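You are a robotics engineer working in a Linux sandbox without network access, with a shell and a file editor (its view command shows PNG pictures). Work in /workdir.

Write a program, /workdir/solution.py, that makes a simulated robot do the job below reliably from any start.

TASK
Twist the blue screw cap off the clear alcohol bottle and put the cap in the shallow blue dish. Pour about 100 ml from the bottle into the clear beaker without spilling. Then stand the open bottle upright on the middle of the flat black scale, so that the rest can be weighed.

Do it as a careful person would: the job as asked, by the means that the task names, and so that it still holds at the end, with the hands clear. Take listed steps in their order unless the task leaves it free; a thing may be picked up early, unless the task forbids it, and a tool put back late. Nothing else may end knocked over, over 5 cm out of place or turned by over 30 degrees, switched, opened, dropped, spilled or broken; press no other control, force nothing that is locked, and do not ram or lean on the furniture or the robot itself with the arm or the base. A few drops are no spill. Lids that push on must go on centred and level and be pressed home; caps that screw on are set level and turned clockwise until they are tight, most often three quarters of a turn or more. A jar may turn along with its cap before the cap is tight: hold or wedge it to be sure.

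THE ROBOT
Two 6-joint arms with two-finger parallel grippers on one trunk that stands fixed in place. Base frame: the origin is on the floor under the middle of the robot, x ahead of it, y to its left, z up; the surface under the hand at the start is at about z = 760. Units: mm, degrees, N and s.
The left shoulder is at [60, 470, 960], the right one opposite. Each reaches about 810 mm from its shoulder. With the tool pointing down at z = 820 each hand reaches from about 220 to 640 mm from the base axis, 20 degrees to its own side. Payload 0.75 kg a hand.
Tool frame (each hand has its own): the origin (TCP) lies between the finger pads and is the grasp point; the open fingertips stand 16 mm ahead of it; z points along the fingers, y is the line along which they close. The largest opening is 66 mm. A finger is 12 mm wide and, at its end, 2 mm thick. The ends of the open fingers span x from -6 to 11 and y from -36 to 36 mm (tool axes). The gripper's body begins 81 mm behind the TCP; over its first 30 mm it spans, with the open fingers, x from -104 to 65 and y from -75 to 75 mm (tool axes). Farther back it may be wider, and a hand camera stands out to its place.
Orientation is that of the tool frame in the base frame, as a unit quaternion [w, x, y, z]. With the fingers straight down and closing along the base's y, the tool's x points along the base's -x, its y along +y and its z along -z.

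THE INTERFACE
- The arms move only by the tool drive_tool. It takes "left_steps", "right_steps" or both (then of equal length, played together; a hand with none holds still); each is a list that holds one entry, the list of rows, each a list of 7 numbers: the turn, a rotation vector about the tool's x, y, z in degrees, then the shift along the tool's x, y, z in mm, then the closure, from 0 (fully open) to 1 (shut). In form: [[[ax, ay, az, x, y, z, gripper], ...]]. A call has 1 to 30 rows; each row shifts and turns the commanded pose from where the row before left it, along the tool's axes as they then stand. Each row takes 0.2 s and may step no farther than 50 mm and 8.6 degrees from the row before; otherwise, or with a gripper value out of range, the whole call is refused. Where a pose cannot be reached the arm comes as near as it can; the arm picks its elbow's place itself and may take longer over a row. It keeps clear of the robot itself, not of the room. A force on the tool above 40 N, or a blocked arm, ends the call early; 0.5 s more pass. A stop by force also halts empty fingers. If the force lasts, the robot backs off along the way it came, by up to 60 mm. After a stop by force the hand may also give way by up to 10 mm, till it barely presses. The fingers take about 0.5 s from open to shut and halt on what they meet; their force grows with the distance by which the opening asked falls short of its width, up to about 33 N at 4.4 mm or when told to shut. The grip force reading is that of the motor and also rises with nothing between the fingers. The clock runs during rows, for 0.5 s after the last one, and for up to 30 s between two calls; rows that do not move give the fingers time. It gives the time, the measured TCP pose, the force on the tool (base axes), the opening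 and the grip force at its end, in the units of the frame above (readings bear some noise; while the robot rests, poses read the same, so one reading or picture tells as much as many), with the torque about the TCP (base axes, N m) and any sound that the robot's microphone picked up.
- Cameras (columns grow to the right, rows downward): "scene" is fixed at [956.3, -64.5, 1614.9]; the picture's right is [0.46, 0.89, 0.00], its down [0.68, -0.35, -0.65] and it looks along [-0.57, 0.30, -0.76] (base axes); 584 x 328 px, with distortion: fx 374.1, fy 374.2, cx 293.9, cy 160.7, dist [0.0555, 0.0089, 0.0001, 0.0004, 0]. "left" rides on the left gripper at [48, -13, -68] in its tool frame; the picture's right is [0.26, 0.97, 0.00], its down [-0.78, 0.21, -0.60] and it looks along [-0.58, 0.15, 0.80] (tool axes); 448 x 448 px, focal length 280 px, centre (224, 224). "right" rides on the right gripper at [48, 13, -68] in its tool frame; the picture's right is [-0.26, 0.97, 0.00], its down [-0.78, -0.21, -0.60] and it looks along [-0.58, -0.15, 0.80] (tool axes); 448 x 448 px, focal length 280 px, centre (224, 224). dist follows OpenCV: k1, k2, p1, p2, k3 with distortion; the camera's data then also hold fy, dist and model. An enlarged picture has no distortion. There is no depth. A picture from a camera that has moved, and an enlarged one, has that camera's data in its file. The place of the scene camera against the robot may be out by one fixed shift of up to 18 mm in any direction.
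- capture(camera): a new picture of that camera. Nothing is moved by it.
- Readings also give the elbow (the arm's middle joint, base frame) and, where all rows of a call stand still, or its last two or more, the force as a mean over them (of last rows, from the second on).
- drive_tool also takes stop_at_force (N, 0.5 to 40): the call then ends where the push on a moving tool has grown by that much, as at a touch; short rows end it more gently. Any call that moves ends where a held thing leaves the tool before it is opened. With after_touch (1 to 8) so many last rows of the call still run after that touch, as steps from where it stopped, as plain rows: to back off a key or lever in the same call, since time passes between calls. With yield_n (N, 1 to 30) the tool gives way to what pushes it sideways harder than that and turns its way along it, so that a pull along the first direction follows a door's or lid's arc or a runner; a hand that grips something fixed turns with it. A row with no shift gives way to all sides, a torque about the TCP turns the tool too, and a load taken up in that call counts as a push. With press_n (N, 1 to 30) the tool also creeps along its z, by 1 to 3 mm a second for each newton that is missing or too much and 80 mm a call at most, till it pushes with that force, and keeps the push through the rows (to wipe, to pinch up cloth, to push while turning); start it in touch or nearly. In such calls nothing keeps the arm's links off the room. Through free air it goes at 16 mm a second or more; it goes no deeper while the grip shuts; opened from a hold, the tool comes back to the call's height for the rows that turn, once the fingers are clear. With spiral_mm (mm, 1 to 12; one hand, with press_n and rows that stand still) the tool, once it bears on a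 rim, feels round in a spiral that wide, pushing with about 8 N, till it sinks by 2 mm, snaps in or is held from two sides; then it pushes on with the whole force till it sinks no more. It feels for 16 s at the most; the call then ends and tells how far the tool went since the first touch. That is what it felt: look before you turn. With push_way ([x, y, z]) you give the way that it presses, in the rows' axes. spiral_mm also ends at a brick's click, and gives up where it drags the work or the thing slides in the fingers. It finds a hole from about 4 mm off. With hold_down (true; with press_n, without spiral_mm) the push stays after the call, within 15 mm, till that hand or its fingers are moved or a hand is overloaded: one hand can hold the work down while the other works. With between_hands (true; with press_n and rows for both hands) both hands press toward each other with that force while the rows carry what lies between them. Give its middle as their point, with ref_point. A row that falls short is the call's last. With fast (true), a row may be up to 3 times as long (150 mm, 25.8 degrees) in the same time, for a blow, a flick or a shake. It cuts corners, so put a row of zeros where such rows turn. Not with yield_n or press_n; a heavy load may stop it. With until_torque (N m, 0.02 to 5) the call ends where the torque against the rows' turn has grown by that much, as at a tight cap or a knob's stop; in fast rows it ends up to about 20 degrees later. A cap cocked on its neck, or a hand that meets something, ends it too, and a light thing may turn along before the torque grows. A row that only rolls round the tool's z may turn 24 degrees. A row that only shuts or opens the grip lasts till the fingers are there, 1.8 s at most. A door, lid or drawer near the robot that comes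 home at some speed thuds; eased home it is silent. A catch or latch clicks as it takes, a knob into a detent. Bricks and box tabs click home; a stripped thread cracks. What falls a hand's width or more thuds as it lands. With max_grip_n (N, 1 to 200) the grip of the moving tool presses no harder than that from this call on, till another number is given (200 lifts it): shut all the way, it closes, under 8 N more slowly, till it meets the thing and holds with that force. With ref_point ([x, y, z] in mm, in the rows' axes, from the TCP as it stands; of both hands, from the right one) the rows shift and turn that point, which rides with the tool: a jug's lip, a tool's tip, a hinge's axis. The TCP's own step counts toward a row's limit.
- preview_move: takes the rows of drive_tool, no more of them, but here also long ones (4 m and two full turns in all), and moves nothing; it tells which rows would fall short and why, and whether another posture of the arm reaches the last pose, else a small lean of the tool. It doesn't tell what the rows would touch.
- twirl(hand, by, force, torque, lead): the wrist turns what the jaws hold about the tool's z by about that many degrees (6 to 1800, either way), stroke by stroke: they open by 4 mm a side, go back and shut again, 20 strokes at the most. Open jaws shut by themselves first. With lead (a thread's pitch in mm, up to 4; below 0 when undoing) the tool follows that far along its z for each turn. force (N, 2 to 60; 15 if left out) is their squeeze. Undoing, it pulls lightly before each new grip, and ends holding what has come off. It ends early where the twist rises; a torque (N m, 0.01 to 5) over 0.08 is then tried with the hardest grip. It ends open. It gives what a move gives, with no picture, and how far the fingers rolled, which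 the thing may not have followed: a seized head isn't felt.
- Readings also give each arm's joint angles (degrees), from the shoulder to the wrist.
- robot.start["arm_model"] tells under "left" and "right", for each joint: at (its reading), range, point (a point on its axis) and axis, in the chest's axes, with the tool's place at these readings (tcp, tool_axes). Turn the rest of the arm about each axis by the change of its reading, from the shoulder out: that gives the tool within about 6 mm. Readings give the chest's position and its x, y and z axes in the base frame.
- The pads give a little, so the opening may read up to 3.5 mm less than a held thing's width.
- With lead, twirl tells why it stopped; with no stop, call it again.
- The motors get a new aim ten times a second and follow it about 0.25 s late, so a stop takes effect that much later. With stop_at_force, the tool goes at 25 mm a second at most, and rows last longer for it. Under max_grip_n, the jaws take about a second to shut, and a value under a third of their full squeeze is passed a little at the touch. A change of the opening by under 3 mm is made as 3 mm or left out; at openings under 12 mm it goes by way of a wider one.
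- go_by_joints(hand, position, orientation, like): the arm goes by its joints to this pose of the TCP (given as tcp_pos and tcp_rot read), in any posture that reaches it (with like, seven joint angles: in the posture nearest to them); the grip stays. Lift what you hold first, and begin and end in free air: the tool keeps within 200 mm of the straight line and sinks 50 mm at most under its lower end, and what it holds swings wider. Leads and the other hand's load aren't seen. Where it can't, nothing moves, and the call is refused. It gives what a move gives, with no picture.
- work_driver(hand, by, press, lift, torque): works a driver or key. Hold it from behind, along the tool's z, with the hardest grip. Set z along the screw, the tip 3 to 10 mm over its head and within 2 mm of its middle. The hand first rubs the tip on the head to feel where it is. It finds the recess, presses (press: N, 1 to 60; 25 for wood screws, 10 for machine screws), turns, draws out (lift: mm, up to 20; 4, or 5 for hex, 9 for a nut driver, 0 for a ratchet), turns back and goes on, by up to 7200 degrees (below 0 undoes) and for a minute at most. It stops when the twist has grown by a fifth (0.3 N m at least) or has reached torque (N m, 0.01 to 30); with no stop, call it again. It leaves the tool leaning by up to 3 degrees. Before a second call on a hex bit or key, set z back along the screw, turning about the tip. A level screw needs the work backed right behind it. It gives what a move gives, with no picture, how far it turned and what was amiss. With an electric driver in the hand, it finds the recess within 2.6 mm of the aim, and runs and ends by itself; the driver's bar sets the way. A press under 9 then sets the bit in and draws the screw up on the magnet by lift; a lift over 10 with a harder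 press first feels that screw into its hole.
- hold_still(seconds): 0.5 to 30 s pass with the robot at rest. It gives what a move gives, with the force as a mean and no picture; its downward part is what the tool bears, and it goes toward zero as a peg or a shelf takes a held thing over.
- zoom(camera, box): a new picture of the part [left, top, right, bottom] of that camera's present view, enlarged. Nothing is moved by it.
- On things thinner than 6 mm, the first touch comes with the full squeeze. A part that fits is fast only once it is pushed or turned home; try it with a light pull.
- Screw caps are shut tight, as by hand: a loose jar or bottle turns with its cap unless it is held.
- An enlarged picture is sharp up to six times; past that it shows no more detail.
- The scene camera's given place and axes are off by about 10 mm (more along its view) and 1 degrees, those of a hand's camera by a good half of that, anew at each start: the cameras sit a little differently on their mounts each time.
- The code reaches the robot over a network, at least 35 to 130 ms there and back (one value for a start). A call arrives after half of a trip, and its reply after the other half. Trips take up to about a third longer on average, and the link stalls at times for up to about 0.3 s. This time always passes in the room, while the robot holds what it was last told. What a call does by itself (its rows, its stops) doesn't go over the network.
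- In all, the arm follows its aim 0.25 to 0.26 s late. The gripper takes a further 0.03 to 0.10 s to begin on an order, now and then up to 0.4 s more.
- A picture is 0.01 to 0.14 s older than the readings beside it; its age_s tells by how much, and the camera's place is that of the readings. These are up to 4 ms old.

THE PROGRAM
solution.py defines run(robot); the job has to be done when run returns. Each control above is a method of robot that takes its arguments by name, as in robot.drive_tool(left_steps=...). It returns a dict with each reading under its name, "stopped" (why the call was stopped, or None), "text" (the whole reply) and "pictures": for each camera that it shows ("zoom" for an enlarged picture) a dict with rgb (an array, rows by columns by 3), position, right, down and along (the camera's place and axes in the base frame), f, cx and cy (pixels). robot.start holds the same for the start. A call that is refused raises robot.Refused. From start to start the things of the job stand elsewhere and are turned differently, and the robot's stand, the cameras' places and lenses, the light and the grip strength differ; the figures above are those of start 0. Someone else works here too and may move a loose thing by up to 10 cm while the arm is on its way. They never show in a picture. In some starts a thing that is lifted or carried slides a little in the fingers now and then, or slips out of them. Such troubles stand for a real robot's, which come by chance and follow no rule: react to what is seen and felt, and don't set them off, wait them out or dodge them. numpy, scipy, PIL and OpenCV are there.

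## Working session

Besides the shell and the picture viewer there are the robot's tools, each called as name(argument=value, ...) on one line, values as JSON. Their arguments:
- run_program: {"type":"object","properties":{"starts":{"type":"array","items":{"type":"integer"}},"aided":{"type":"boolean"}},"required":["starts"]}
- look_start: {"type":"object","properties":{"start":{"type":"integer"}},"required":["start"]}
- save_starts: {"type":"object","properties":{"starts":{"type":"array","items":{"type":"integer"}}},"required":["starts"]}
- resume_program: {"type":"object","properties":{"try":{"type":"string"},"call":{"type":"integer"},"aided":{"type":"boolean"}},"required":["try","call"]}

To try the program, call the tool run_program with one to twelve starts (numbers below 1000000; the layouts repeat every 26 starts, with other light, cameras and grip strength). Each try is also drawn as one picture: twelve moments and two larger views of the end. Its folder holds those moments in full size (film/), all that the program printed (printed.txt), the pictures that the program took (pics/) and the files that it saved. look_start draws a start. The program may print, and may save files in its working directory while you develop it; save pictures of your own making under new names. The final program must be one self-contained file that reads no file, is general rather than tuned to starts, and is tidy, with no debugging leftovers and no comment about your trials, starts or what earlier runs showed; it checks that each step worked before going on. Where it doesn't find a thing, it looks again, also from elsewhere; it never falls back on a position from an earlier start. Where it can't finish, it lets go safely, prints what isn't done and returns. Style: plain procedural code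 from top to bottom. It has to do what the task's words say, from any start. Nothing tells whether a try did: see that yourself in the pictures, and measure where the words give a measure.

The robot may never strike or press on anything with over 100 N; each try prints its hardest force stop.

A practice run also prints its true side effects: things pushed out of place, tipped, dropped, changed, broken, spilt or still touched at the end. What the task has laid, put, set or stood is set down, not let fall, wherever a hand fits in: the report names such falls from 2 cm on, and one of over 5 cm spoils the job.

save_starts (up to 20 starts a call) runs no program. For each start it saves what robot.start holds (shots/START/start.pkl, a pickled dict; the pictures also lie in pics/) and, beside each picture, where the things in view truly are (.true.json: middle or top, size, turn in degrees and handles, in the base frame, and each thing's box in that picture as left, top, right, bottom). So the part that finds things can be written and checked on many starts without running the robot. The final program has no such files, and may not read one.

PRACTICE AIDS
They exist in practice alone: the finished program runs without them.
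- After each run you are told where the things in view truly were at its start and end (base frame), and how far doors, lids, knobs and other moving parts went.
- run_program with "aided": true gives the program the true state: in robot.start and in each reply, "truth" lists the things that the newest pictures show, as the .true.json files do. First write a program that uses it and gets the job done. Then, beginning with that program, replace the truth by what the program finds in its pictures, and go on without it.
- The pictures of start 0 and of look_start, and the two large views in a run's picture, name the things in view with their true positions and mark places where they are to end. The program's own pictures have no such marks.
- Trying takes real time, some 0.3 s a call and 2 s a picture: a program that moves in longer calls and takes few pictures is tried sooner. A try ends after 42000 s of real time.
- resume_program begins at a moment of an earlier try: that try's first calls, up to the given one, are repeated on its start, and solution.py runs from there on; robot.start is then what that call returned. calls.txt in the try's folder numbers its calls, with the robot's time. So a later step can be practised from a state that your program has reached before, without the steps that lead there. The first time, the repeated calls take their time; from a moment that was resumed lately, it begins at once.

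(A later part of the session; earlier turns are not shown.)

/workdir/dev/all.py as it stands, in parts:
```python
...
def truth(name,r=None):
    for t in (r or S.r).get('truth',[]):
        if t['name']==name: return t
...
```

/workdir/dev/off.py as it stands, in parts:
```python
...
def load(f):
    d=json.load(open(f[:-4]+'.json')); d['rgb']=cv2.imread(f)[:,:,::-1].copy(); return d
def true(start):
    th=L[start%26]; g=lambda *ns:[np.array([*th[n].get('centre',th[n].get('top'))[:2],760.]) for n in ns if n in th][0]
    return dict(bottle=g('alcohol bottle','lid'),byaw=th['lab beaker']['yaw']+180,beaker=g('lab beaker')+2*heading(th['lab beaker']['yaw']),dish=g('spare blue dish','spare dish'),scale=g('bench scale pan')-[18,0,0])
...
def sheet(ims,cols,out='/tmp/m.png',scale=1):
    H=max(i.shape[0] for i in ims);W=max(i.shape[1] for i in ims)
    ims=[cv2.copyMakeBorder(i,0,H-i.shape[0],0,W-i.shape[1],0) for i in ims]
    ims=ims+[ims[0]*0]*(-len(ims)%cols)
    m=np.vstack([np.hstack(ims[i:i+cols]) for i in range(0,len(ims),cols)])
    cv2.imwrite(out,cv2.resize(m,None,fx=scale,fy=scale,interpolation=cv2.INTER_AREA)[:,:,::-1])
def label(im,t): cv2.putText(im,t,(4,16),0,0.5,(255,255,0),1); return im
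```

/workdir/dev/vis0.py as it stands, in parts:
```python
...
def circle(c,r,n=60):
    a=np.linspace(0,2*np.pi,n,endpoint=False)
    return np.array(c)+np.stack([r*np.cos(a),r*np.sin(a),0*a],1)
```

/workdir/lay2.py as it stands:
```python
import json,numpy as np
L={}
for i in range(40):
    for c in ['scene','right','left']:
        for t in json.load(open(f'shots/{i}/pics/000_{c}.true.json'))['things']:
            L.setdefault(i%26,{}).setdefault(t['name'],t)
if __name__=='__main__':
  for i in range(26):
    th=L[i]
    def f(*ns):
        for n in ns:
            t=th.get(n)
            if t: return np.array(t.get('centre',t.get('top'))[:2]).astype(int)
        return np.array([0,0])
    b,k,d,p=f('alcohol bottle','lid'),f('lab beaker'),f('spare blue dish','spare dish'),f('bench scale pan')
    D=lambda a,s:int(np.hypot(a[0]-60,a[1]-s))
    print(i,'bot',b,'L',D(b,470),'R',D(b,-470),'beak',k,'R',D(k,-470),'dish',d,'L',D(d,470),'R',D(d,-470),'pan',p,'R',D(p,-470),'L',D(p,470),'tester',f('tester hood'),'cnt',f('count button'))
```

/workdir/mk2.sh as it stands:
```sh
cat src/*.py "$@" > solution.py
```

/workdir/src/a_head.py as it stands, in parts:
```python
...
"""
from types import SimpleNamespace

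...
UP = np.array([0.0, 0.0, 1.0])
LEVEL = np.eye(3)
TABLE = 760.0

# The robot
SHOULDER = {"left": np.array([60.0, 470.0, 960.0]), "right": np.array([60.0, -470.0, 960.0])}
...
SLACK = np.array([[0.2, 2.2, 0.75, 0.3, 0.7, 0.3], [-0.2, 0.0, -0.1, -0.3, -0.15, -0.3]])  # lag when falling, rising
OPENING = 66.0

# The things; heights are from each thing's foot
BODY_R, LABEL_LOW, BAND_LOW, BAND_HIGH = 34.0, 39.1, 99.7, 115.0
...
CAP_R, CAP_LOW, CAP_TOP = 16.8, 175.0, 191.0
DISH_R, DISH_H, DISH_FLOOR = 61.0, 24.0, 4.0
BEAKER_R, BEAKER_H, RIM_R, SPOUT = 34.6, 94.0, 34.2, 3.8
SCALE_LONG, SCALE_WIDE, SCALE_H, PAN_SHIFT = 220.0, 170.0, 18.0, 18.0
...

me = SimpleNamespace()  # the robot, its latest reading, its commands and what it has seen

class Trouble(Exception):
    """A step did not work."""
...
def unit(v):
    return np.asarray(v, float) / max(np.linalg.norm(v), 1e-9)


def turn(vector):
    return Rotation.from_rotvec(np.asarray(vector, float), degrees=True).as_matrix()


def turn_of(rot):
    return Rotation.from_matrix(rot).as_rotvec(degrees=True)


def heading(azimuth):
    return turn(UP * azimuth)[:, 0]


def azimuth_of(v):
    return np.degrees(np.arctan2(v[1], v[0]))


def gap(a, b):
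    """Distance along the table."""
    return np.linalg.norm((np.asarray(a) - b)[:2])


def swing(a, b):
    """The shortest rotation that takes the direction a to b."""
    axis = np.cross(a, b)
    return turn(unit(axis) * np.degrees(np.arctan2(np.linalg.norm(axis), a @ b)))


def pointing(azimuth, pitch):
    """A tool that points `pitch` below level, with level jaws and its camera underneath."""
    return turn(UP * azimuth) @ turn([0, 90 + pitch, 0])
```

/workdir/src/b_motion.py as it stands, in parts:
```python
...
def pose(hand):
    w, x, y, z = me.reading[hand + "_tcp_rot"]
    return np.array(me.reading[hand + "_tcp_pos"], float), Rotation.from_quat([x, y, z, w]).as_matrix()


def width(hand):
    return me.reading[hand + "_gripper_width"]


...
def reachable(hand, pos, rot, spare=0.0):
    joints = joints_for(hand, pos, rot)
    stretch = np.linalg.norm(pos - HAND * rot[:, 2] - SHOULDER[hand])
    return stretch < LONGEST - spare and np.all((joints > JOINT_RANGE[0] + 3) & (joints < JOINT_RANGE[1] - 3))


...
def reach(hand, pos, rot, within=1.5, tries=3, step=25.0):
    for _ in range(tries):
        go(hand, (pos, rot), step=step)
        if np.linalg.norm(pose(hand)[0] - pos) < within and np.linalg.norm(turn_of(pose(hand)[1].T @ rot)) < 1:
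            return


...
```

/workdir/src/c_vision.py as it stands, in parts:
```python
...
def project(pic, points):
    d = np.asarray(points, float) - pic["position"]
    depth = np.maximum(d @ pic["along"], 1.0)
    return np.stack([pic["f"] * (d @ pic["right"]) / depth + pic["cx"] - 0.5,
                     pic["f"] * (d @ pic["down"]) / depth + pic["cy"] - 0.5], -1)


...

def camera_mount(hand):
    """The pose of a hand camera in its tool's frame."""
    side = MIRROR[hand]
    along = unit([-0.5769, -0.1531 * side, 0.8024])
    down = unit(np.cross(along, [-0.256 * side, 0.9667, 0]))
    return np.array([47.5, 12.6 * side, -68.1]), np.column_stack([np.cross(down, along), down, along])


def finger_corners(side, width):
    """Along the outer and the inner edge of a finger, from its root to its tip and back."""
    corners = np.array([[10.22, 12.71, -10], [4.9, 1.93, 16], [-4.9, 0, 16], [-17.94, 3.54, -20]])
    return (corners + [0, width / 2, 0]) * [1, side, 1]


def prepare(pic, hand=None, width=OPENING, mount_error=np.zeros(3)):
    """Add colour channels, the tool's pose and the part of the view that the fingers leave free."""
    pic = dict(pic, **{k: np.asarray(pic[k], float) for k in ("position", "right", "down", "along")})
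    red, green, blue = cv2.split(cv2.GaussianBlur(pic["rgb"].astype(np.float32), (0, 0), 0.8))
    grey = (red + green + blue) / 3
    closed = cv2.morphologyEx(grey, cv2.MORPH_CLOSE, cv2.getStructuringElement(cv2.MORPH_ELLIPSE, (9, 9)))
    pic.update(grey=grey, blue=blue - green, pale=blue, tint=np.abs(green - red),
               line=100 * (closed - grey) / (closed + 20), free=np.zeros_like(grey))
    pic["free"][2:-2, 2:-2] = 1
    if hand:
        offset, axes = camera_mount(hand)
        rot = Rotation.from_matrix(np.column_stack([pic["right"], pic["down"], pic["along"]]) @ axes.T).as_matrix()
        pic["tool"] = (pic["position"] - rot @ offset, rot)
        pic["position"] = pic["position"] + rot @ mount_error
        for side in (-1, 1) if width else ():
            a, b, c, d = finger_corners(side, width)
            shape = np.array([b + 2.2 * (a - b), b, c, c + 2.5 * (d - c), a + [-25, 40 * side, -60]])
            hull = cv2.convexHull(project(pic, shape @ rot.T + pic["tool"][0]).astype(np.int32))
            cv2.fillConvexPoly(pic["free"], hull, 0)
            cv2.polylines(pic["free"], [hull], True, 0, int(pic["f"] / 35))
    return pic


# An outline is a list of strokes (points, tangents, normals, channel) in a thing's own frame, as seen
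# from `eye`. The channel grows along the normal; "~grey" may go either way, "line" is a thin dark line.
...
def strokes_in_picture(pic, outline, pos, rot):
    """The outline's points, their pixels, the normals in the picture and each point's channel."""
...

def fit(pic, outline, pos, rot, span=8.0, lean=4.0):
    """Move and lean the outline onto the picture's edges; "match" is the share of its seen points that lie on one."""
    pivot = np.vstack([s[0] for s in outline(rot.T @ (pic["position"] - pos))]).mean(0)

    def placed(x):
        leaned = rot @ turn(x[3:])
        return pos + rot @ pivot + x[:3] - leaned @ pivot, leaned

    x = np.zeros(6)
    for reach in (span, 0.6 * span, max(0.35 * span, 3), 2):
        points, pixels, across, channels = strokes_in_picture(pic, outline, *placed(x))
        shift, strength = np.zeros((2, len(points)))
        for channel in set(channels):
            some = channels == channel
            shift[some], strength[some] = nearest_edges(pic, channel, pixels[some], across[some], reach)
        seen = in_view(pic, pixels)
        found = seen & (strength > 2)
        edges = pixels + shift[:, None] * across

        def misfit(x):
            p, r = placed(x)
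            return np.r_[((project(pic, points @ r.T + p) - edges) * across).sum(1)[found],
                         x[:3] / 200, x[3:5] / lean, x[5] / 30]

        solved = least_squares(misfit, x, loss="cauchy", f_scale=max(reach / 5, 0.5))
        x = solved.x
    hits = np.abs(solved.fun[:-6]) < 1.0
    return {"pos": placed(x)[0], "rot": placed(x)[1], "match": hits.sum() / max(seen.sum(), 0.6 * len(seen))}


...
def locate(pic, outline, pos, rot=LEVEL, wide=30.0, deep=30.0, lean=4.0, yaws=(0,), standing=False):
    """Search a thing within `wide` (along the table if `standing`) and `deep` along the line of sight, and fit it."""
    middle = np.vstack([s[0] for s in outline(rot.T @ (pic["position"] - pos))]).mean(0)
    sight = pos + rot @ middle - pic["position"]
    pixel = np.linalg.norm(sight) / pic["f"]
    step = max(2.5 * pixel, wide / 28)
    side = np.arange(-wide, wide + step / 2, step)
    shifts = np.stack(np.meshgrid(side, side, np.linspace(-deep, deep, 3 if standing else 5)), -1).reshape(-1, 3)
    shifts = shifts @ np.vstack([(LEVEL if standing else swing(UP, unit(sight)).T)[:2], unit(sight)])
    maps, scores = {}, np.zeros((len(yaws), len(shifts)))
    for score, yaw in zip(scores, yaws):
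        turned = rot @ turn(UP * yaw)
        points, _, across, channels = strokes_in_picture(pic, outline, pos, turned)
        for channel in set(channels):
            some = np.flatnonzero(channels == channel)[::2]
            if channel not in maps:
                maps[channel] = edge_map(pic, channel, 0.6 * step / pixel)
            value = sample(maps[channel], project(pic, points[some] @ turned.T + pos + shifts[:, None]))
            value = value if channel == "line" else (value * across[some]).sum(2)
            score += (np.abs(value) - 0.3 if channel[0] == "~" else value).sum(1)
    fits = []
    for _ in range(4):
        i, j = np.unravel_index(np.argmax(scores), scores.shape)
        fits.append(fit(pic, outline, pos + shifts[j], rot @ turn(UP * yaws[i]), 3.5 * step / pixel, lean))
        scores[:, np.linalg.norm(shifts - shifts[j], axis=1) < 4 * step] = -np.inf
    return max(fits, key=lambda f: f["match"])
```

View /tmp/m.png

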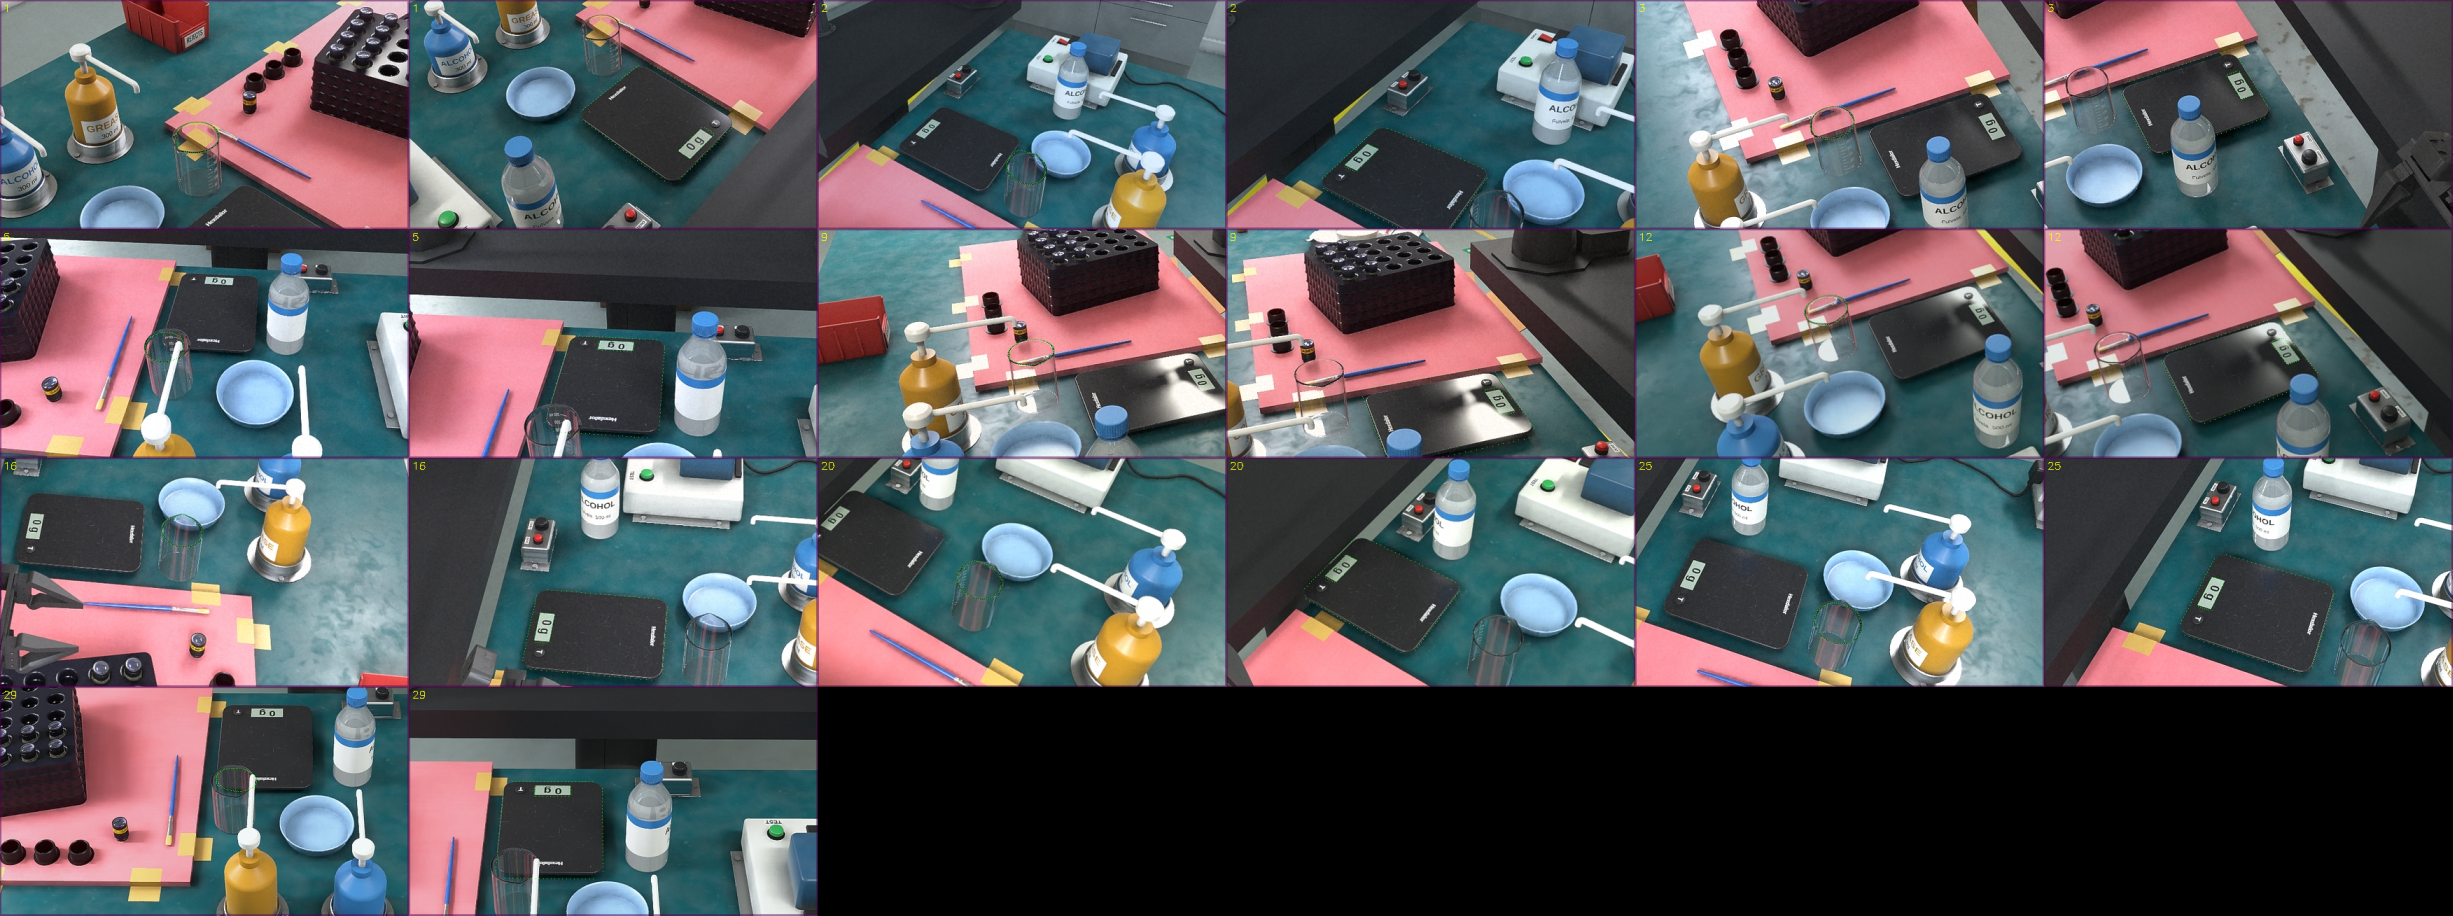

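```bash
cd /workdir; cat > /tmp/t2.py <<'EOF'
exec(open('/workdir/dev/off.py').read())
ims=[]
for st,k in ((16,4),(3,4),(12,4),(25,4),(9,4),(20,4)):
    fs=sorted(glob.glob(f'runs/021_start{st}/pics/*zoom.png')); T=true(st)
    p=prepare(load(fs[k])); f=locate(p,dish_outline,T['dish'],wide=60,deep=20,lean=.5,standing=True); off=f['pos']-T['dish']
    th=L[st%26]; dx=th['count button']['centre'][0]-253; dy=th['count button']['centre'][1]-148
    im=cv2.resize(p['rgb'],None,fx=1.5,fy=1.5,interpolation=cv2.INTER_CUBIC)
    for y,z in ((-80,940),(80,920)):
        for x in (730,700,670,640,610):
            for zz in (0,-20):
                u,v=project(p,np.array([x+dx,y+dy,z+zz])+off); cv2.circle(im,(int((u+.5)*1.5),int((v+.5)*1.5)),2,(255,0,0) if zz==0 else (0,255,0),-1)
    u,v=project(p,np.array([660+dx,dy,900])+off)*1.5; u=int(np.clip(u,250,876-250)); v=int(np.clip(v,200,492-200))
    ims.append(label(im[v-200:v+200,u-250:u+250].copy(),str(st)))
sheet(ims,3)
EOF
python3 /tmp/t2.py
```

```text
(no output)
```

View /tmp/m.png

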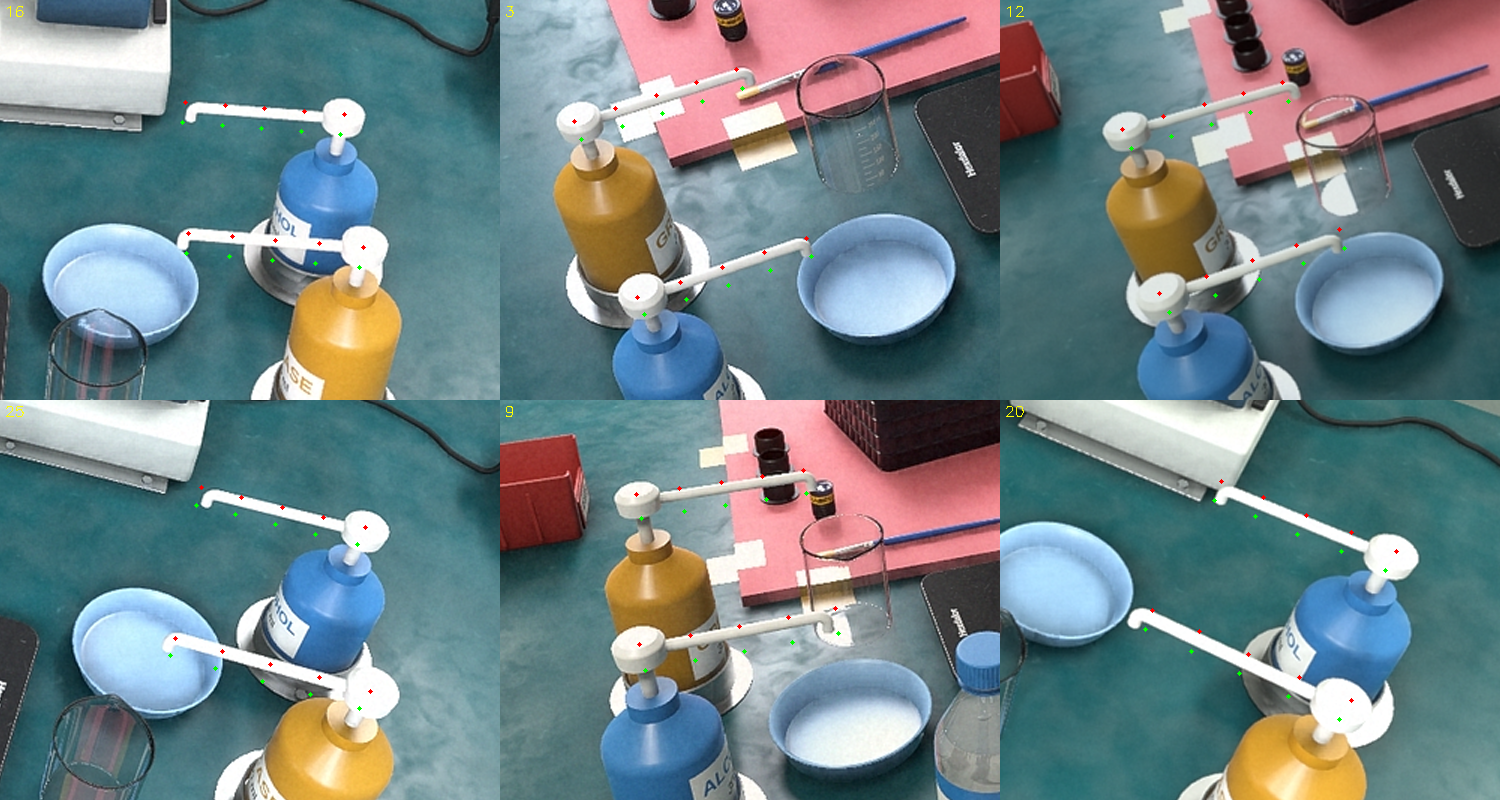

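```bash
cd /workdir; cat dev/e5.py; echo ------; cat dev/e6.py; echo; cat runs/016_start10/printed.txt | cut -c1-220 | head -20;  cat runs/018_start10/printed.txt | cut -c1-200 | head -30
```

```text
def run(robot):
    init(robot)
    b=np.array(truth('alcohol bottle')['centre']); b[2]=760
    jump('left',[420,450,1200],toolR(-5,25)); calibrate('left')
    grip_body(b)
    h='left'; az=np.degrees(np.arctan2(b[1]-470,b[0]-60)); R0=toolR(az,90); fw=toolR(az,0)[:,2]
    jump(h,b+UP*290-fw*60,R0)
    f=see(h,bottle_outline,b,np.eye(3),'c1',height=150)
    up=f['rot'][:,2]; R=tilt_to(UP,up)@R0
    reach(h,f['pos']+up*235,R,tries=2)
    f=see(h,cap_outline,f['pos'],f['rot'],'c2',wide=15,deep=10,tilt=0.05,height=180)
    reach(h,f['pos']+up*205,R,tries=2)
    f=see(h,cap_outline,f['pos'],f['rot'],'c3',wide=8,deep=6,tilt=0.05,height=180)
    reach(h,f['pos']+up*191,R,tries=3,tol=1)
    f=see(h,cap_outline,f['pos'],f['rot'],'c4',wide=8,deep=6,tilt=0.05,height=180)
    zoom_at(b+UP*180,120)
------
def roll(h,deg,g,lead=0,**kw):
    n=int(np.ceil(abs(deg)/(20 if lead==0 else 8)))
    S.r=S.robot.drive_tool(**{h+'_steps':[[[0,0,deg/n,0,0,lead*deg/n/360,g]]*n]},**kw)
    p,R=S.cmd[h]; S.cmd[h]=(p+R[:,2]*lead*deg/360,R@rotv([0,0,deg])); S.grip[h]=g
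    r=S.r; print(f"roll {deg} t={r['time']} p={r['left_tcp_pos']} q6={r['left_joint angles'][6]} w={r['left_gripper_width']} F={r['left_force']} T={r['left_torque'][2]} rT={r['right_torque'][2]} {r['stopped']}")
def run(robot):
    init(robot); S.grip['right']=1.0
    OFF['left']=np.array([-2.8,-1,2.5]); OFF['right']=np.array([-9,4.8,-1.5])
    for k in range(3):
        roll('left',150 if k==0 else 300,0.25)
        move('left',g=1,n=1,tag='shut'); tru()
        for i in range(3):
            roll('left',-100,1); tru()
        if k<2: move('left',g=0.25,n=1,tag='open'); tru()
    robot.capture(camera='left'); robot.capture(camera='right')

shut       t=32.5 l p=[350.1 104.5 948.9] dp=[ 1.9 -1.7  1. ] dw=[ 0.  -0.1 -0. ] F=[-7.8 10.  -0.1] T=[-0.31, -0.3, -0.03] w=32.2 gf=32.8 q=[53.5, 22.9, 0.0, 79.6, -4.7, 76.9, -156.7] 
open       t=37.3 l p=[350.  103.3 951.4] dp=[ 1.8 -2.9  3.5] dw=[-0.4 -0.1 -0. ] F=[ 1.7 -3.6  5.4] T=[0.35, 0.22, -0.03] w=49.9 gf=0.0 q=[53.5, 22.6, 0.0, 79.6, -4.6, 76.9, 163.2] 
shut       t=42.0 l p=[350.1 105.  950.2] dp=[ 1.9 -1.2  2.3] dw=[-0.2 -0.  -0. ] F=[-6.7  8.3 -0.5] T=[-0.16, -0.12, -0.01] w=31.9 gf=32.7 q=[53.5, 22.7, 0.0, 79.7, -4.7, 77.0, -156.8] 
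go       t=46.2 l p=[ 348.5  101.4 1004.4] miss=[ 2.1 -2.   3.6] [-0.7 -0.2 -0.2] F=[-0.1  0.8 -8.3] w=31.9 q=[54 21 71 -4 86  2] 
           t=46.2 r p=[359.6 111.8 874.3] dp=[ 0.4  0.  -0.1] dw=[-0.2 -0.5 -0.1] F=[ 1.5 -1.   4. ] T=[-0.32, 0.05, 0.02] w=60.2 gf=31.4 q=[62.5, 48.8, 0.0, 91.9, -1.3, -49.1, 3.7] 
   truth  [('alcohol bottle', [348.0, 111.0, 854.0], -61.0, 0), ('lid', [350.0, 105.0, 1001.0], 58.0, 2)]
go       t=50.4 l p=[558.1  19.3 870.4] miss=[ 5.1 -0.7  6.4] [-0.6 -0.5  0.3] F=[ 3.2 -2.8  5.1] w=31.9 q=[42 49 56  0 39  0] 
go       t=52.8 l p=[551.4  19.8 802.4] miss=[-1.6 -0.2 -6.6] [ 0.3  0.4 -0.2] F=[-8.8  7.6  4.4] w=31.9 q=[42 54 59  0 32  0] 
   truth  [('alcohol bottle', [348.0, 111.0, 854.0], -61.0, 0), ('lid', [560.0, 26.0, 799.0], 66.0, 34)]
go       t=53.5 l p=[552.3  20.  799.5] miss=[-0.7  0.   0.5] [ 0.4 -0.  -0.2] F=[-14.6  14.4   4.7] w=31.9 q=[42 55 59  0 32  0] 
   truth  [('alcohol bottle', [348.0, 111.0, 854.0], -61.0, 0), ('lid', [561.0, 27.0, 796.0], 66.0, 34)]
go       t=54.5 l p=[553.8  17.  794.7] miss=[ 0.8 -3.   5.7] [-0.8 -0.7 -0.1] F=[ 4.6 -4.   5.5] w=31.9 q=[42 55 60  0 29  0] 
   truth  [('alcohol bottle', [348.0, 111.0, 854.0], -61.0, 0), ('lid', [563.0, 24.0, 791.0], 66.0, 35)]
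go       t=55.6 l p=[555.2  15.9 784.9] miss=[ 2.2 -4.1  5.9] [-0.5 -0.7 -0.2] F=[-18.2  15.1   7.2] w=31.9 q=[42 57 58  0 29  0] 
   truth  [('alcohol bottle', [348.0, 111.0, 854.0], -61.0, 0), ('lid', [565.0, 23.0, 782.0], 66.0, 35)]
open       t=56.6 l p=[556.2  15.1 785.6] dp=[ 0.7 -3.6  1.7] dw=[ 0.1  0.1 -0. ] F=[-19.6  18.    5.8] T=[-0.23, -0.2, 0.01] w=45.8 gf=0.0 q=[42.5, 57.0, 0.0, 57.9, -0.3, 29.2, 0.4] 
   truth  [('alcohol bottle', [348.0, 111.0, 854.0], -61.0, 0), ('lid', [567.0, 19.0, 772.0], 65.0, 0)]
go       t=61.0 l p=[ 493.7  122.4 1011. ] miss=[ 0.7  2.4 -3. ] [0.3 0.5 0.3] F=[ 14.8 -13.1   1.1] w=45.8 q=[38 18 82  3 46 -6] 
   truth  [('alcohol bottle', [348.0, 111.0, 854.0], -61.0, 0), ('lid', [567.0, 20.0, 772.0], 65.0, 0)]
[{'name': 'alcohol bottle', 'centre': [348.0, 111.0, 854.0], 'size': [68.0, 68.0, 188.0], 'yaw': -61.0, 'tilt': 0, 'foot_top_z': [760.0, 948.0]}, {'name': 'lab beaker', 'centre': [531.0, -111.0, 807.0], 'size': [75.0, 71
           t=71.3 l p=[483.8  31.6 904.7] dp=[ 0.6 -1.7  0.9] dw=[-0.2 -0.2 -0. ] F=[-16.   14.   -0.7] T=[-0.26, -0.22, 0.14] w=66.0 gf=0.1 q=[40.2, 36.5, 0.0, 72.3, 26.4, 43.8, -61.2] 
go       t=72.3 r p=[466.1 -98.  892.6] miss=[ 1.2 -1.3 -4.7] [-0.2  0.6 -0.2] F=[  6.4   4.8 -16.5] w=60.5 q=[ 36  25 113 -44 -27  76] 
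go       t=73.0 r p=[466.3 -97.6 897.3] miss=[ 1.4 -0.9  0. ] [-0.2  0.   0.1] F=[ 13.7   9.5 -14.9] w=60.5 q=[ 36  24 113 -44 -27  75] 
th52     t=75.0 r p=[461.6 -93.1 889.8] miss=[0.8 2.8 6.2] [ 0.7 -0.8  0.6] F=[-11.8  -6.8   1.2] w=60.5 q=[ 36  26 112 -52 -28  86] 
   [442.0, -93.0, 878.0] 51
th55     t=78.5 r p=[458.5 -94.8 889. ] miss=[-0.5  0.8  2.2] [ 0.2 -0.2  0.1] F=[  1.5   0.8 -17.2] w=60.5 q=[ 35  25 112 -58 -27  94] 
   [439.0, -94.0, 879.0] 55
th58     t=82.0 r p=[456.7 -94.3 886.2] miss=[-0.6  1.   0.5] [-0.   0.1  0.3] F=[-12.7  -6.8   1. ] w=60.5 q=[ 35  25 111 -63 -27 102] 
   [437.0, -94.0, 877.0] 58
th61     t=85.5 r p=[456.7 -95.8 884.6] miss=[ 0.8 -0.7 -0.1] [ 0.2 -0.3 -0.4] F=[-7.8 -3.1  0.4] w=60.5 q=[ 34  26 111 -66 -28 107] 
   [437.0, -95.0, 876.0] 60
th64     t=89.1 r p=[455.2 -95.2 883.8] miss=[ 0.6 -0.3  0.1] [ 0.1 -0.1  0.1] F=[-12.1  -7.2   0.2] w=60.5 q=[ 34  26 110 -72 -28 115] 
   [436.0, -95.0, 876.0] 63
th67     t=92.7 r p=[453.1 -94.7 883.2] miss=[-0.5 -0.   0.4] [-0.3 -0.1 -0.1] F=[-10.7  -4.9   0.3] w=60.5 q=[ 34  26 109 -77 -29 122] 
   [434.0, -95.0, 876.0] 66
th70     t=96.2 r p=[452.3 -94.6 881. ] miss=[-0.4 -0.1 -0.9] [-0.1  0.  -0. ] F=[-13.1  -6.6   0.1] w=60.5 q=[ 33  26 108 -81 -30 128] 
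   [433.0, -95.0, 875.0] 69
th73     t=99.8 r p=[451.8 -94.4 882.1] miss=[-0.1 -0.   1. ] [-0.1  0.1  0. ] F=[-12.4  -5.    0. ] w=60.5 q=[ 33  27 107 -85 -32 134] 
   [433.0, -95.0, 876.0] 72
th76     t=103.1 r p=[452.2 -93.8 880.3] miss=[ 0.8  0.5 -0. ] [0.1 0.  0.3] F=[-14.1  -6.2   0.6] w=60.5 q=[ 32  28 106 -88 -34 139] 
   [433.0, -94.0, 875.0] 75
go       t=108.0 r p=[465.6 -97.2 898.7] miss=[ 0.7 -0.5  1.4] [-0.3  0.1 -0.3] F=[1.8 0.7 3.4] w=60.5 q=[ 36  24 114 -44 -26  75] 
[{'name': 'alcohol bottle', 'centre': [447.0, -96.0, 886.0], 'size': [68.0, 68.0, 188.0], 'yaw': -86.0, 'tilt': 46, 'foot_top_z': [790.0, 982.0]}, {'name': 'spare dish', 'top': [553.0, 20.0, 764.0], '
```

```bash
cd /workdir; python3 - <<'EOF'
s=open('/workdir/src/c_vision.py').read()
i=s.index("def camera_mount("); j=s.index("def finger_corners(")
s=s[:i]+s[j:]
i=s.index("def prepare("); j=s.index("# An outline is a list")
s=s[:i]+'''def prepare(pic):
    """Add the colour channels that the outlines are searched in."""
    pic = dict(pic, **{k: np.asarray(pic[k], float) for k in ("position", "right", "down", "along")})
    red, green, blue = cv2.split(cv2.GaussianBlur(pic["rgb"].astype(np.float32), (0, 0), 0.8))
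    grey = (red + green + blue) / 3
    closed = cv2.morphologyEx(grey, cv2.MORPH_CLOSE, cv2.getStructuringElement(cv2.MORPH_ELLIPSE, (9, 9)))
    pic.update(grey=grey, blue=blue - green, pale=blue, tint=np.abs(green - red),
               line=100 * (closed - grey) / (closed + 20), free=np.zeros_like(grey))
    pic["free"][2:-2, 2:-2] = 1
    return pic


def mask_fingers(pic, pos, rot, opening):
    for side in (-1, 1):
        a, b, c, d = finger_corners(side, opening)
        shape = np.array([b + 2.2 * (a - b), b, c, c + 2.5 * (d - c), a + [-25, 40 * side, -60]])
        hull = cv2.convexHull(project(pic, shape @ rot.T + pos).astype(np.int32))
        cv2.fillConvexPoly(pic["free"], hull, 0)
        cv2.polylines(pic["free"], [hull], True, 0, int(pic["f"] / 35))


'''+s[j:]
s=s.replace("def finger_corners(side, width):","def finger_corners(side, opening):").replace("[0, width / 2, 0]","[0, opening / 2, 0]")
s=s.replace('''return {"pos": placed(x)[0], "rot": placed(x)[1], "match": hits.sum() / max(seen.sum(), 0.6 * len(seen))}''','''return Sighting(*placed(x), hits.sum() / max(seen.sum(), 0.6 * len(seen)))''')
s=s.replace('lambda f: f["match"]','lambda f: f.match')
s=s.replace("x[:3] / 200, x[3:5] / lean","x[:3] / shift_by, x[3:5] / lean").replace("def fit(pic, outline, pos, rot, span=8.0, lean=4.0):","def fit(pic, outline, pos, rot, span, shift_by, lean):")
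s=s.replace("3.5 * step / pixel, lean))","3.5 * step / pixel, deep / 2, lean))")
open('/workdir/src/c_vision.py','w').write(s)
s=open('/workdir/src/a_head.py').read()
s=s.replace("from types import","from collections import namedtuple\nfrom types import")
s=s.replace("me = SimpleNamespace()",'Sighting = namedtuple("Sighting", "pos rot match")  # a thing\'s foot and axes, and how well its outline fitted\nme = SimpleNamespace()')
s=s.replace("OPENING = 66.0\n","""OPENING = 66.0
CLEAR_WAY = np.array([-0.31, 0.14, 0.94])  # the left camera sees past its fingers along this way of the tool
""")
open('/workdir/src/a_head.py','w').write(s)
EOF
cat > src/d_look.py <<'EOF'


# ---------------------------------------------------------------- looking

# For each thing: its outline, the height to look at, half its size, the turns to try, the match that counts
THINGS = {"bottle": (bottle_outline, 130, 90, (0,), 0.55), "dish": (dish_outline, DISH_H, 70, (0,), 0.65),
          "beaker": (rim_outline, BEAKER_H, 50, range(0, 360, 30), 0.6),
          "scale": (scale_outline, SCALE_H, 140, range(0, 360, 10), 0.6)}
TILES = [np.array([x, y, TABLE]) for y in (0, 200, -200) for x in (370, 570)]
PARKED = {"left": (np.array([400.0, 470.0, 1130.0]), pointing(0, 30)),
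          "right": (np.array([400.0, -470.0, 1050.0]), pointing(0, 0))}


def picture(camera, centre=None, half=0.0):
    """A new picture; given a centre, it is enlarged to `half` mm around that point."""
    pic = prepare(me.robot.capture(camera=camera)["pictures"][camera])
    if centre is not None:
        size = np.array(pic["grey"].shape[::-1])
        span = int(np.clip(pic["f"] * half / np.linalg.norm(centre - pic["position"]), size[1] / 12, size[1] / 2))
        middle = np.clip(project(pic, centre), span, size - span).astype(int)
        box = np.r_[middle - span, middle + span].tolist()
        pic = prepare(me.robot.zoom(camera=camera, box=box)["pictures"]["zoom"])
    if camera in me.mount_error:
        pic["position"] = pic["position"] + pose(camera)[1] @ me.mount_error[camera]
        mask_fingers(pic, *pose(camera), width(camera))
    return pic


def calibrate(hand):
    """Learn from its own open fingers where a hand's camera truly sits."""
    for pitch in (0, -15, 15):
        jump(hand, PARKED[hand][0], PARKED[hand][1] @ turn([0, pitch, 0]))
        pos, rot = pose(hand)
        pic = picture(hand)
        fingers = locate(pic, finger_outline, pos, rot, wide=25, deep=18, lean=0.01)
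        if fingers.match > 0.7:
            me.mount_error[hand] = rot.T @ (pos - fingers.pos)
            me.mount[hand] = rot.T @ (pic["position"] - fingers.pos)
            return
    raise Trouble(f"the {hand} camera does not see its fingers")


def look(hand, outline, before, wide, lean=0.05, enough=0.5):
    """See a thing again, near to where it was."""
    seen = locate(picture(hand), outline, before.pos, before.rot, wide, 0.7 * wide, lean)
    if seen.match < enough:
        raise Trouble(f"the {hand} camera lost sight of its target")
    return seen


def viewpoint(target, azimuth, pitch, distance):
    """The left tool's pose for looking at `target` in this direction and from this far."""
    frame = pointing(azimuth, pitch)
    rot = frame @ swing(unit(CLEAR_WAY), UP)
    return target - distance * frame[:, 2] - rot @ me.mount["left"], rot


def look_from_above(target):
    azimuth = azimuth_of(target - SHOULDER["left"])
    for pitch in range(55, 20, -5):
        pos, rot = viewpoint(target, azimuth, pitch, (LOOKOUT_H - target[2]) / np.sin(np.radians(pitch)))
        if reachable("left", pos, rot):
            return jump("left", pos, rot)
    raise Trouble("the left hand can't reach a place to look from")


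def spot(camera, name, near, wide):
    """Search one picture for a thing that stands on the table."""
    outline, height, half, yaws, _ = THINGS[name]
    pic = picture(camera, near + UP * height, half + wide)
    seen = locate(pic, outline, near, LEVEL, wide, 25, 0.5 if camera == "scene" else 2, yaws, standing=True)
    if abs(seen.pos[2] - TABLE) > 55 or seen.rot[2, 2] < 0.985:
        return Sighting(near, LEVEL, 0)
    if camera == "scene":
        sight = seen.pos - pic["position"]
        return seen._replace(pos=seen.pos - sight * (seen.pos[2] - TABLE) / sight[2])
    return seen


def hints(name):
    """Places to look for a thing: where it was, where the fixed camera sees it, then all over the table."""
    if name in me.seen:
        yield me.seen[name].pos, 60
    for seen in sorted((spot("scene", name, tile, 115) for tile in TILES), key=lambda s: -s.match)[:2]:
        if seen.match > 0.5:
            yield seen.pos, 60
    for tile in TILES:
        yield tile, 115


def find(name):
    """Bring the left camera over a thing and see it from there."""
    _, height, _, _, enough = THINGS[name]
    for near, wide in hints(name):
        look_from_above(near + UP * height)
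        seen = spot("left", name, near, wide)
        if seen.match > 0.7 * enough and gap(seen.pos, near) > 45:
            look_from_above(seen.pos + UP * height)
            seen = spot("left", name, seen.pos, 30)
        if seen.match > enough:
            me.seen[name] = seen
            return seen
    raise Trouble(f"the {name} is not to be seen")
EOF
python3 - <<'EOF'
s=open('/workdir/src/a_head.py').read()
s=s.replace("TABLE = 760.0\n","TABLE = 760.0\nLOOKOUT_H = 1110.0  # with its camera this high, the left hand is above everything on the table\n")
open('/workdir/src/a_head.py','w').write(s)
EOF
cat > src/e_steps.py <<'EOF'


# ---------------------------------------------------------------- taking the bottle

def on_axis(thing, height):
    return thing.pos + height * thing.rot[:, 2]


def aligned(thing, rot):
    """An orientation that is meant for an upright thing, leaned as the thing is seen to lean."""
    return swing(UP, thing.rot[:, 2]) @ rot


def grip_cap(bottle, rot, height):
    """Steer the left hand down onto the cap and shut it, with the TCP `height` above the bottle's foot."""
    for standoff, wide in ((50, 22), (22, 10), (0, 6)):
        reach("left", on_axis(bottle, height) - standoff * rot[:, 2], rot, within=1 + standoff / 10)
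        bottle = look("left", cap_outline, bottle, wide)
    reach("left", on_axis(bottle, height), rot, within=1)
    set_grip("left", 1)
    if abs(width("left") - 2 * CAP_R) > 5:
        raise Trouble("the left hand missed the cap")
    return bottle


def lift_bottle():
    """The left hand lifts the bottle by its cap to where both hands reach it well."""
    bottle = find("bottle")
    azimuth = azimuth_of(bottle.pos - SHOULDER["left"])
    above = on_axis(bottle, CAP_TOP) + UP * 60
    pitch = next((p for p in range(90, 45, -5) if reachable("left", above, pointing(azimuth, p), 20)), 45)
    bottle = grip_cap(bottle, aligned(bottle, pointing(azimuth, pitch)), CAP_LOW + 8)
    pos, rot = pose("left")
    meeting = next(p for p in np.linspace(pos, [350, 110, pos[2]], 20)
                   if gap(p, SHOULDER["left"]) < 480 and gap(p, SHOULDER["right"]) < 715) + UP * 45
    reach("left", pos + UP * 45, rot, within=5, step=12)
    rot = turn(UP * (azimuth_of(meeting - SHOULDER["left"]) - azimuth)) @ rot
    reach("left", meeting, rot, within=5, step=15)
    if abs(width("left") - 2 * CAP_R) > 5:
        raise Trouble("the bottle slipped from the left hand")
    return Sighting(pose("left")[0] - UP * (CAP_LOW + 8), LEVEL, 1)


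def grip_body(bottle):
    """The body is wider than the jaws: they pass round the shoulder, slide down and hold it near their roots."""
    azimuth = azimuth_of(bottle.pos - SHOULDER["right"])
    jump("right", on_axis(bottle, 165) - 190 * heading(azimuth), pointing(azimuth, 4))
    for height, ahead, wide, lean in ((140, -120, 45, 4), (150, -65, 15, 3), (152, -15, 10, 0.5), (150, 10, 8, 0.5)):
        rot = aligned(bottle, pointing(azimuth, 4))
        reach("right", on_axis(bottle, height) + ahead * rot[:, 2], rot, within=1 + abs(ahead) / 15)
        bottle = look("right", bottle_outline, bottle, wide, lean, enough=0.35)
    reach("right", on_axis(bottle, 145) + 10 * rot[:, 2], rot, within=1)
    reach("right", on_axis(bottle, GRIP_H) + 10 * rot[:, 2], rot, tries=2, step=6)
    set_grip("right", 1)
    if width("right") < 55:
        raise Trouble("the right hand missed the bottle")
    return bottle
EOF
sed -i 's/^DISH_R, DISH_H/GRIP_H = 108.0\nDISH_R, DISH_H/' src/a_head.py
cat > dev/hook.py <<'EOF'


# dev hooks
import pickle, inspect
np.set_printoptions(precision=1, suppress=True, linewidth=200)
DEV = SimpleNamespace(n=0, truth={}, verbose=True)
def _ri(v): return np.round(np.asarray(v)).astype(int)
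class _Robot:
    def __init__(s, r): s.r = r; s.start = r.start; s.Refused = r.Refused; s.calls = 0
    def __getattr__(s, k):
        def f(**kw):
            s.calls += 1
            r = getattr(s.r, k)(**kw)
            if r.get("pictures"):
                for t in r.get("truth") or []: DEV.truth[t["name"]] = t
            elif r.get("truth"):
                for t in r["truth"]: DEV.truth[t["name"]] = t
            extra = [l for l in r["text"].split("\n") if not l.startswith(("left_", "right_", "time", "chest")) and "joints allow" not in l]
            if extra and not r.get("pictures"): print("   TEXT", extra, r["stopped"])
            return r
        return f
def tru():
    return " ".join(f"{n[:4]}{_ri(t['centre'])}/{t['tilt']}" for n in ("alcohol bottle", "lid") for t in [DEV.truth.get(n)] if t)
def _who(): return next((f.function for f in inspect.stack()[2:] if f.function not in ("reach", "look", "spot", "<genexpr>", "hints")), "")
_locate, _go, _jump, _set_grip = locate, go, jump, set_grip
def overlay(pic, items):
    im = pic["rgb"].copy(); m = pic["free"] < 0.5; im[m] = im[m] // 2 + np.array([40, 0, 40], np.uint8)
    for o, f in items:
        for u, v in strokes_in_picture(pic, o, f.pos, f.rot)[1]:
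            if abs(u) < 2000 and abs(v) < 2000: cv2.circle(im, (int(u + .5), int(v + .5)), 1, (0, 255, 0) if f.match > .55 else (255, 0, 0), -1)
    return im
def locate(pic, outline, pos, *a, **k):
    f = _locate(pic, outline, pos, *a, **k)
    if pic["grey"].shape[1] == 448 or f.match > .5:
        DEV.n += 1; cv2.imwrite(f"fit_{DEV.n:02d}_{outline.__name__[:-8]}.jpg", overlay(pic, [(outline, f)])[:, :, ::-1])
        print(f"#{me.robot.calls} see {DEV.n} {_who()} {outline.__name__[:-8]} m={f.match:.2f} pos={_ri(f.pos)} d={f.pos - pos} lean={f.rot[:2, 2] * 57.3}")
    return f
def _say(tag, hand, target):
    p, R = pose(hand); r = me.reading
    print(f"#{me.robot.calls} {tag} {_who()} t={r['time']:.0f} {hand[0]} {_ri(p)} miss={_ri(p - target[0])} {np.linalg.norm(turn_of(R @ target[1].T)):.1f} F={_ri(r[hand + '_force'])} w={width(hand):.1f} {tru()}")
def go(hand, *path, **k):
    try: _go(hand, *path, **k)
    finally: _say("go", hand, path[-1])
def jump(hand, pos, rot):
    try: _jump(hand, pos, rot)
    finally: _say("jump", hand, (pos, rot))
def set_grip(hand, c):
    _set_grip(hand, c); _say(f"grip{c}", hand, pose(hand))
def begin(robot):
    me.robot, me.reading = _Robot(robot), robot.start
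    me.aim = {h: pose(h) for h in SHOULDER}; me.closure = dict.fromkeys(SHOULDER, 0.0)
    me.slack = {h: SLACK.copy() for h in SHOULDER}; me.mount, me.mount_error, me.seen = {}, {}, {}
def dump(tag, **extra):
    pickle.dump((me.robot.calls, {k: v for k, v in vars(me).items() if k != "robot"}, extra), open(f"state_{tag}.pkl", "wb"))
    print("STATE", tag, me.robot.calls)
EOF
cat > dev/f2.py <<'EOF'
def run(robot):
    begin(robot)
    try:
        calibrate("right"); calibrate("left"); print(me.mount, me.mount_error)
        b = lift_bottle()
        b = grip_body(b)
        set_grip("left", 0)
        picture("scene", on_axis(b, 120), 200)
    except Trouble as t: print("TROUBLE", t)
EOF
sh mk2.sh dev/hook.py dev/f2.py; python3 -c "import solution"
```

```text
(no output)
```

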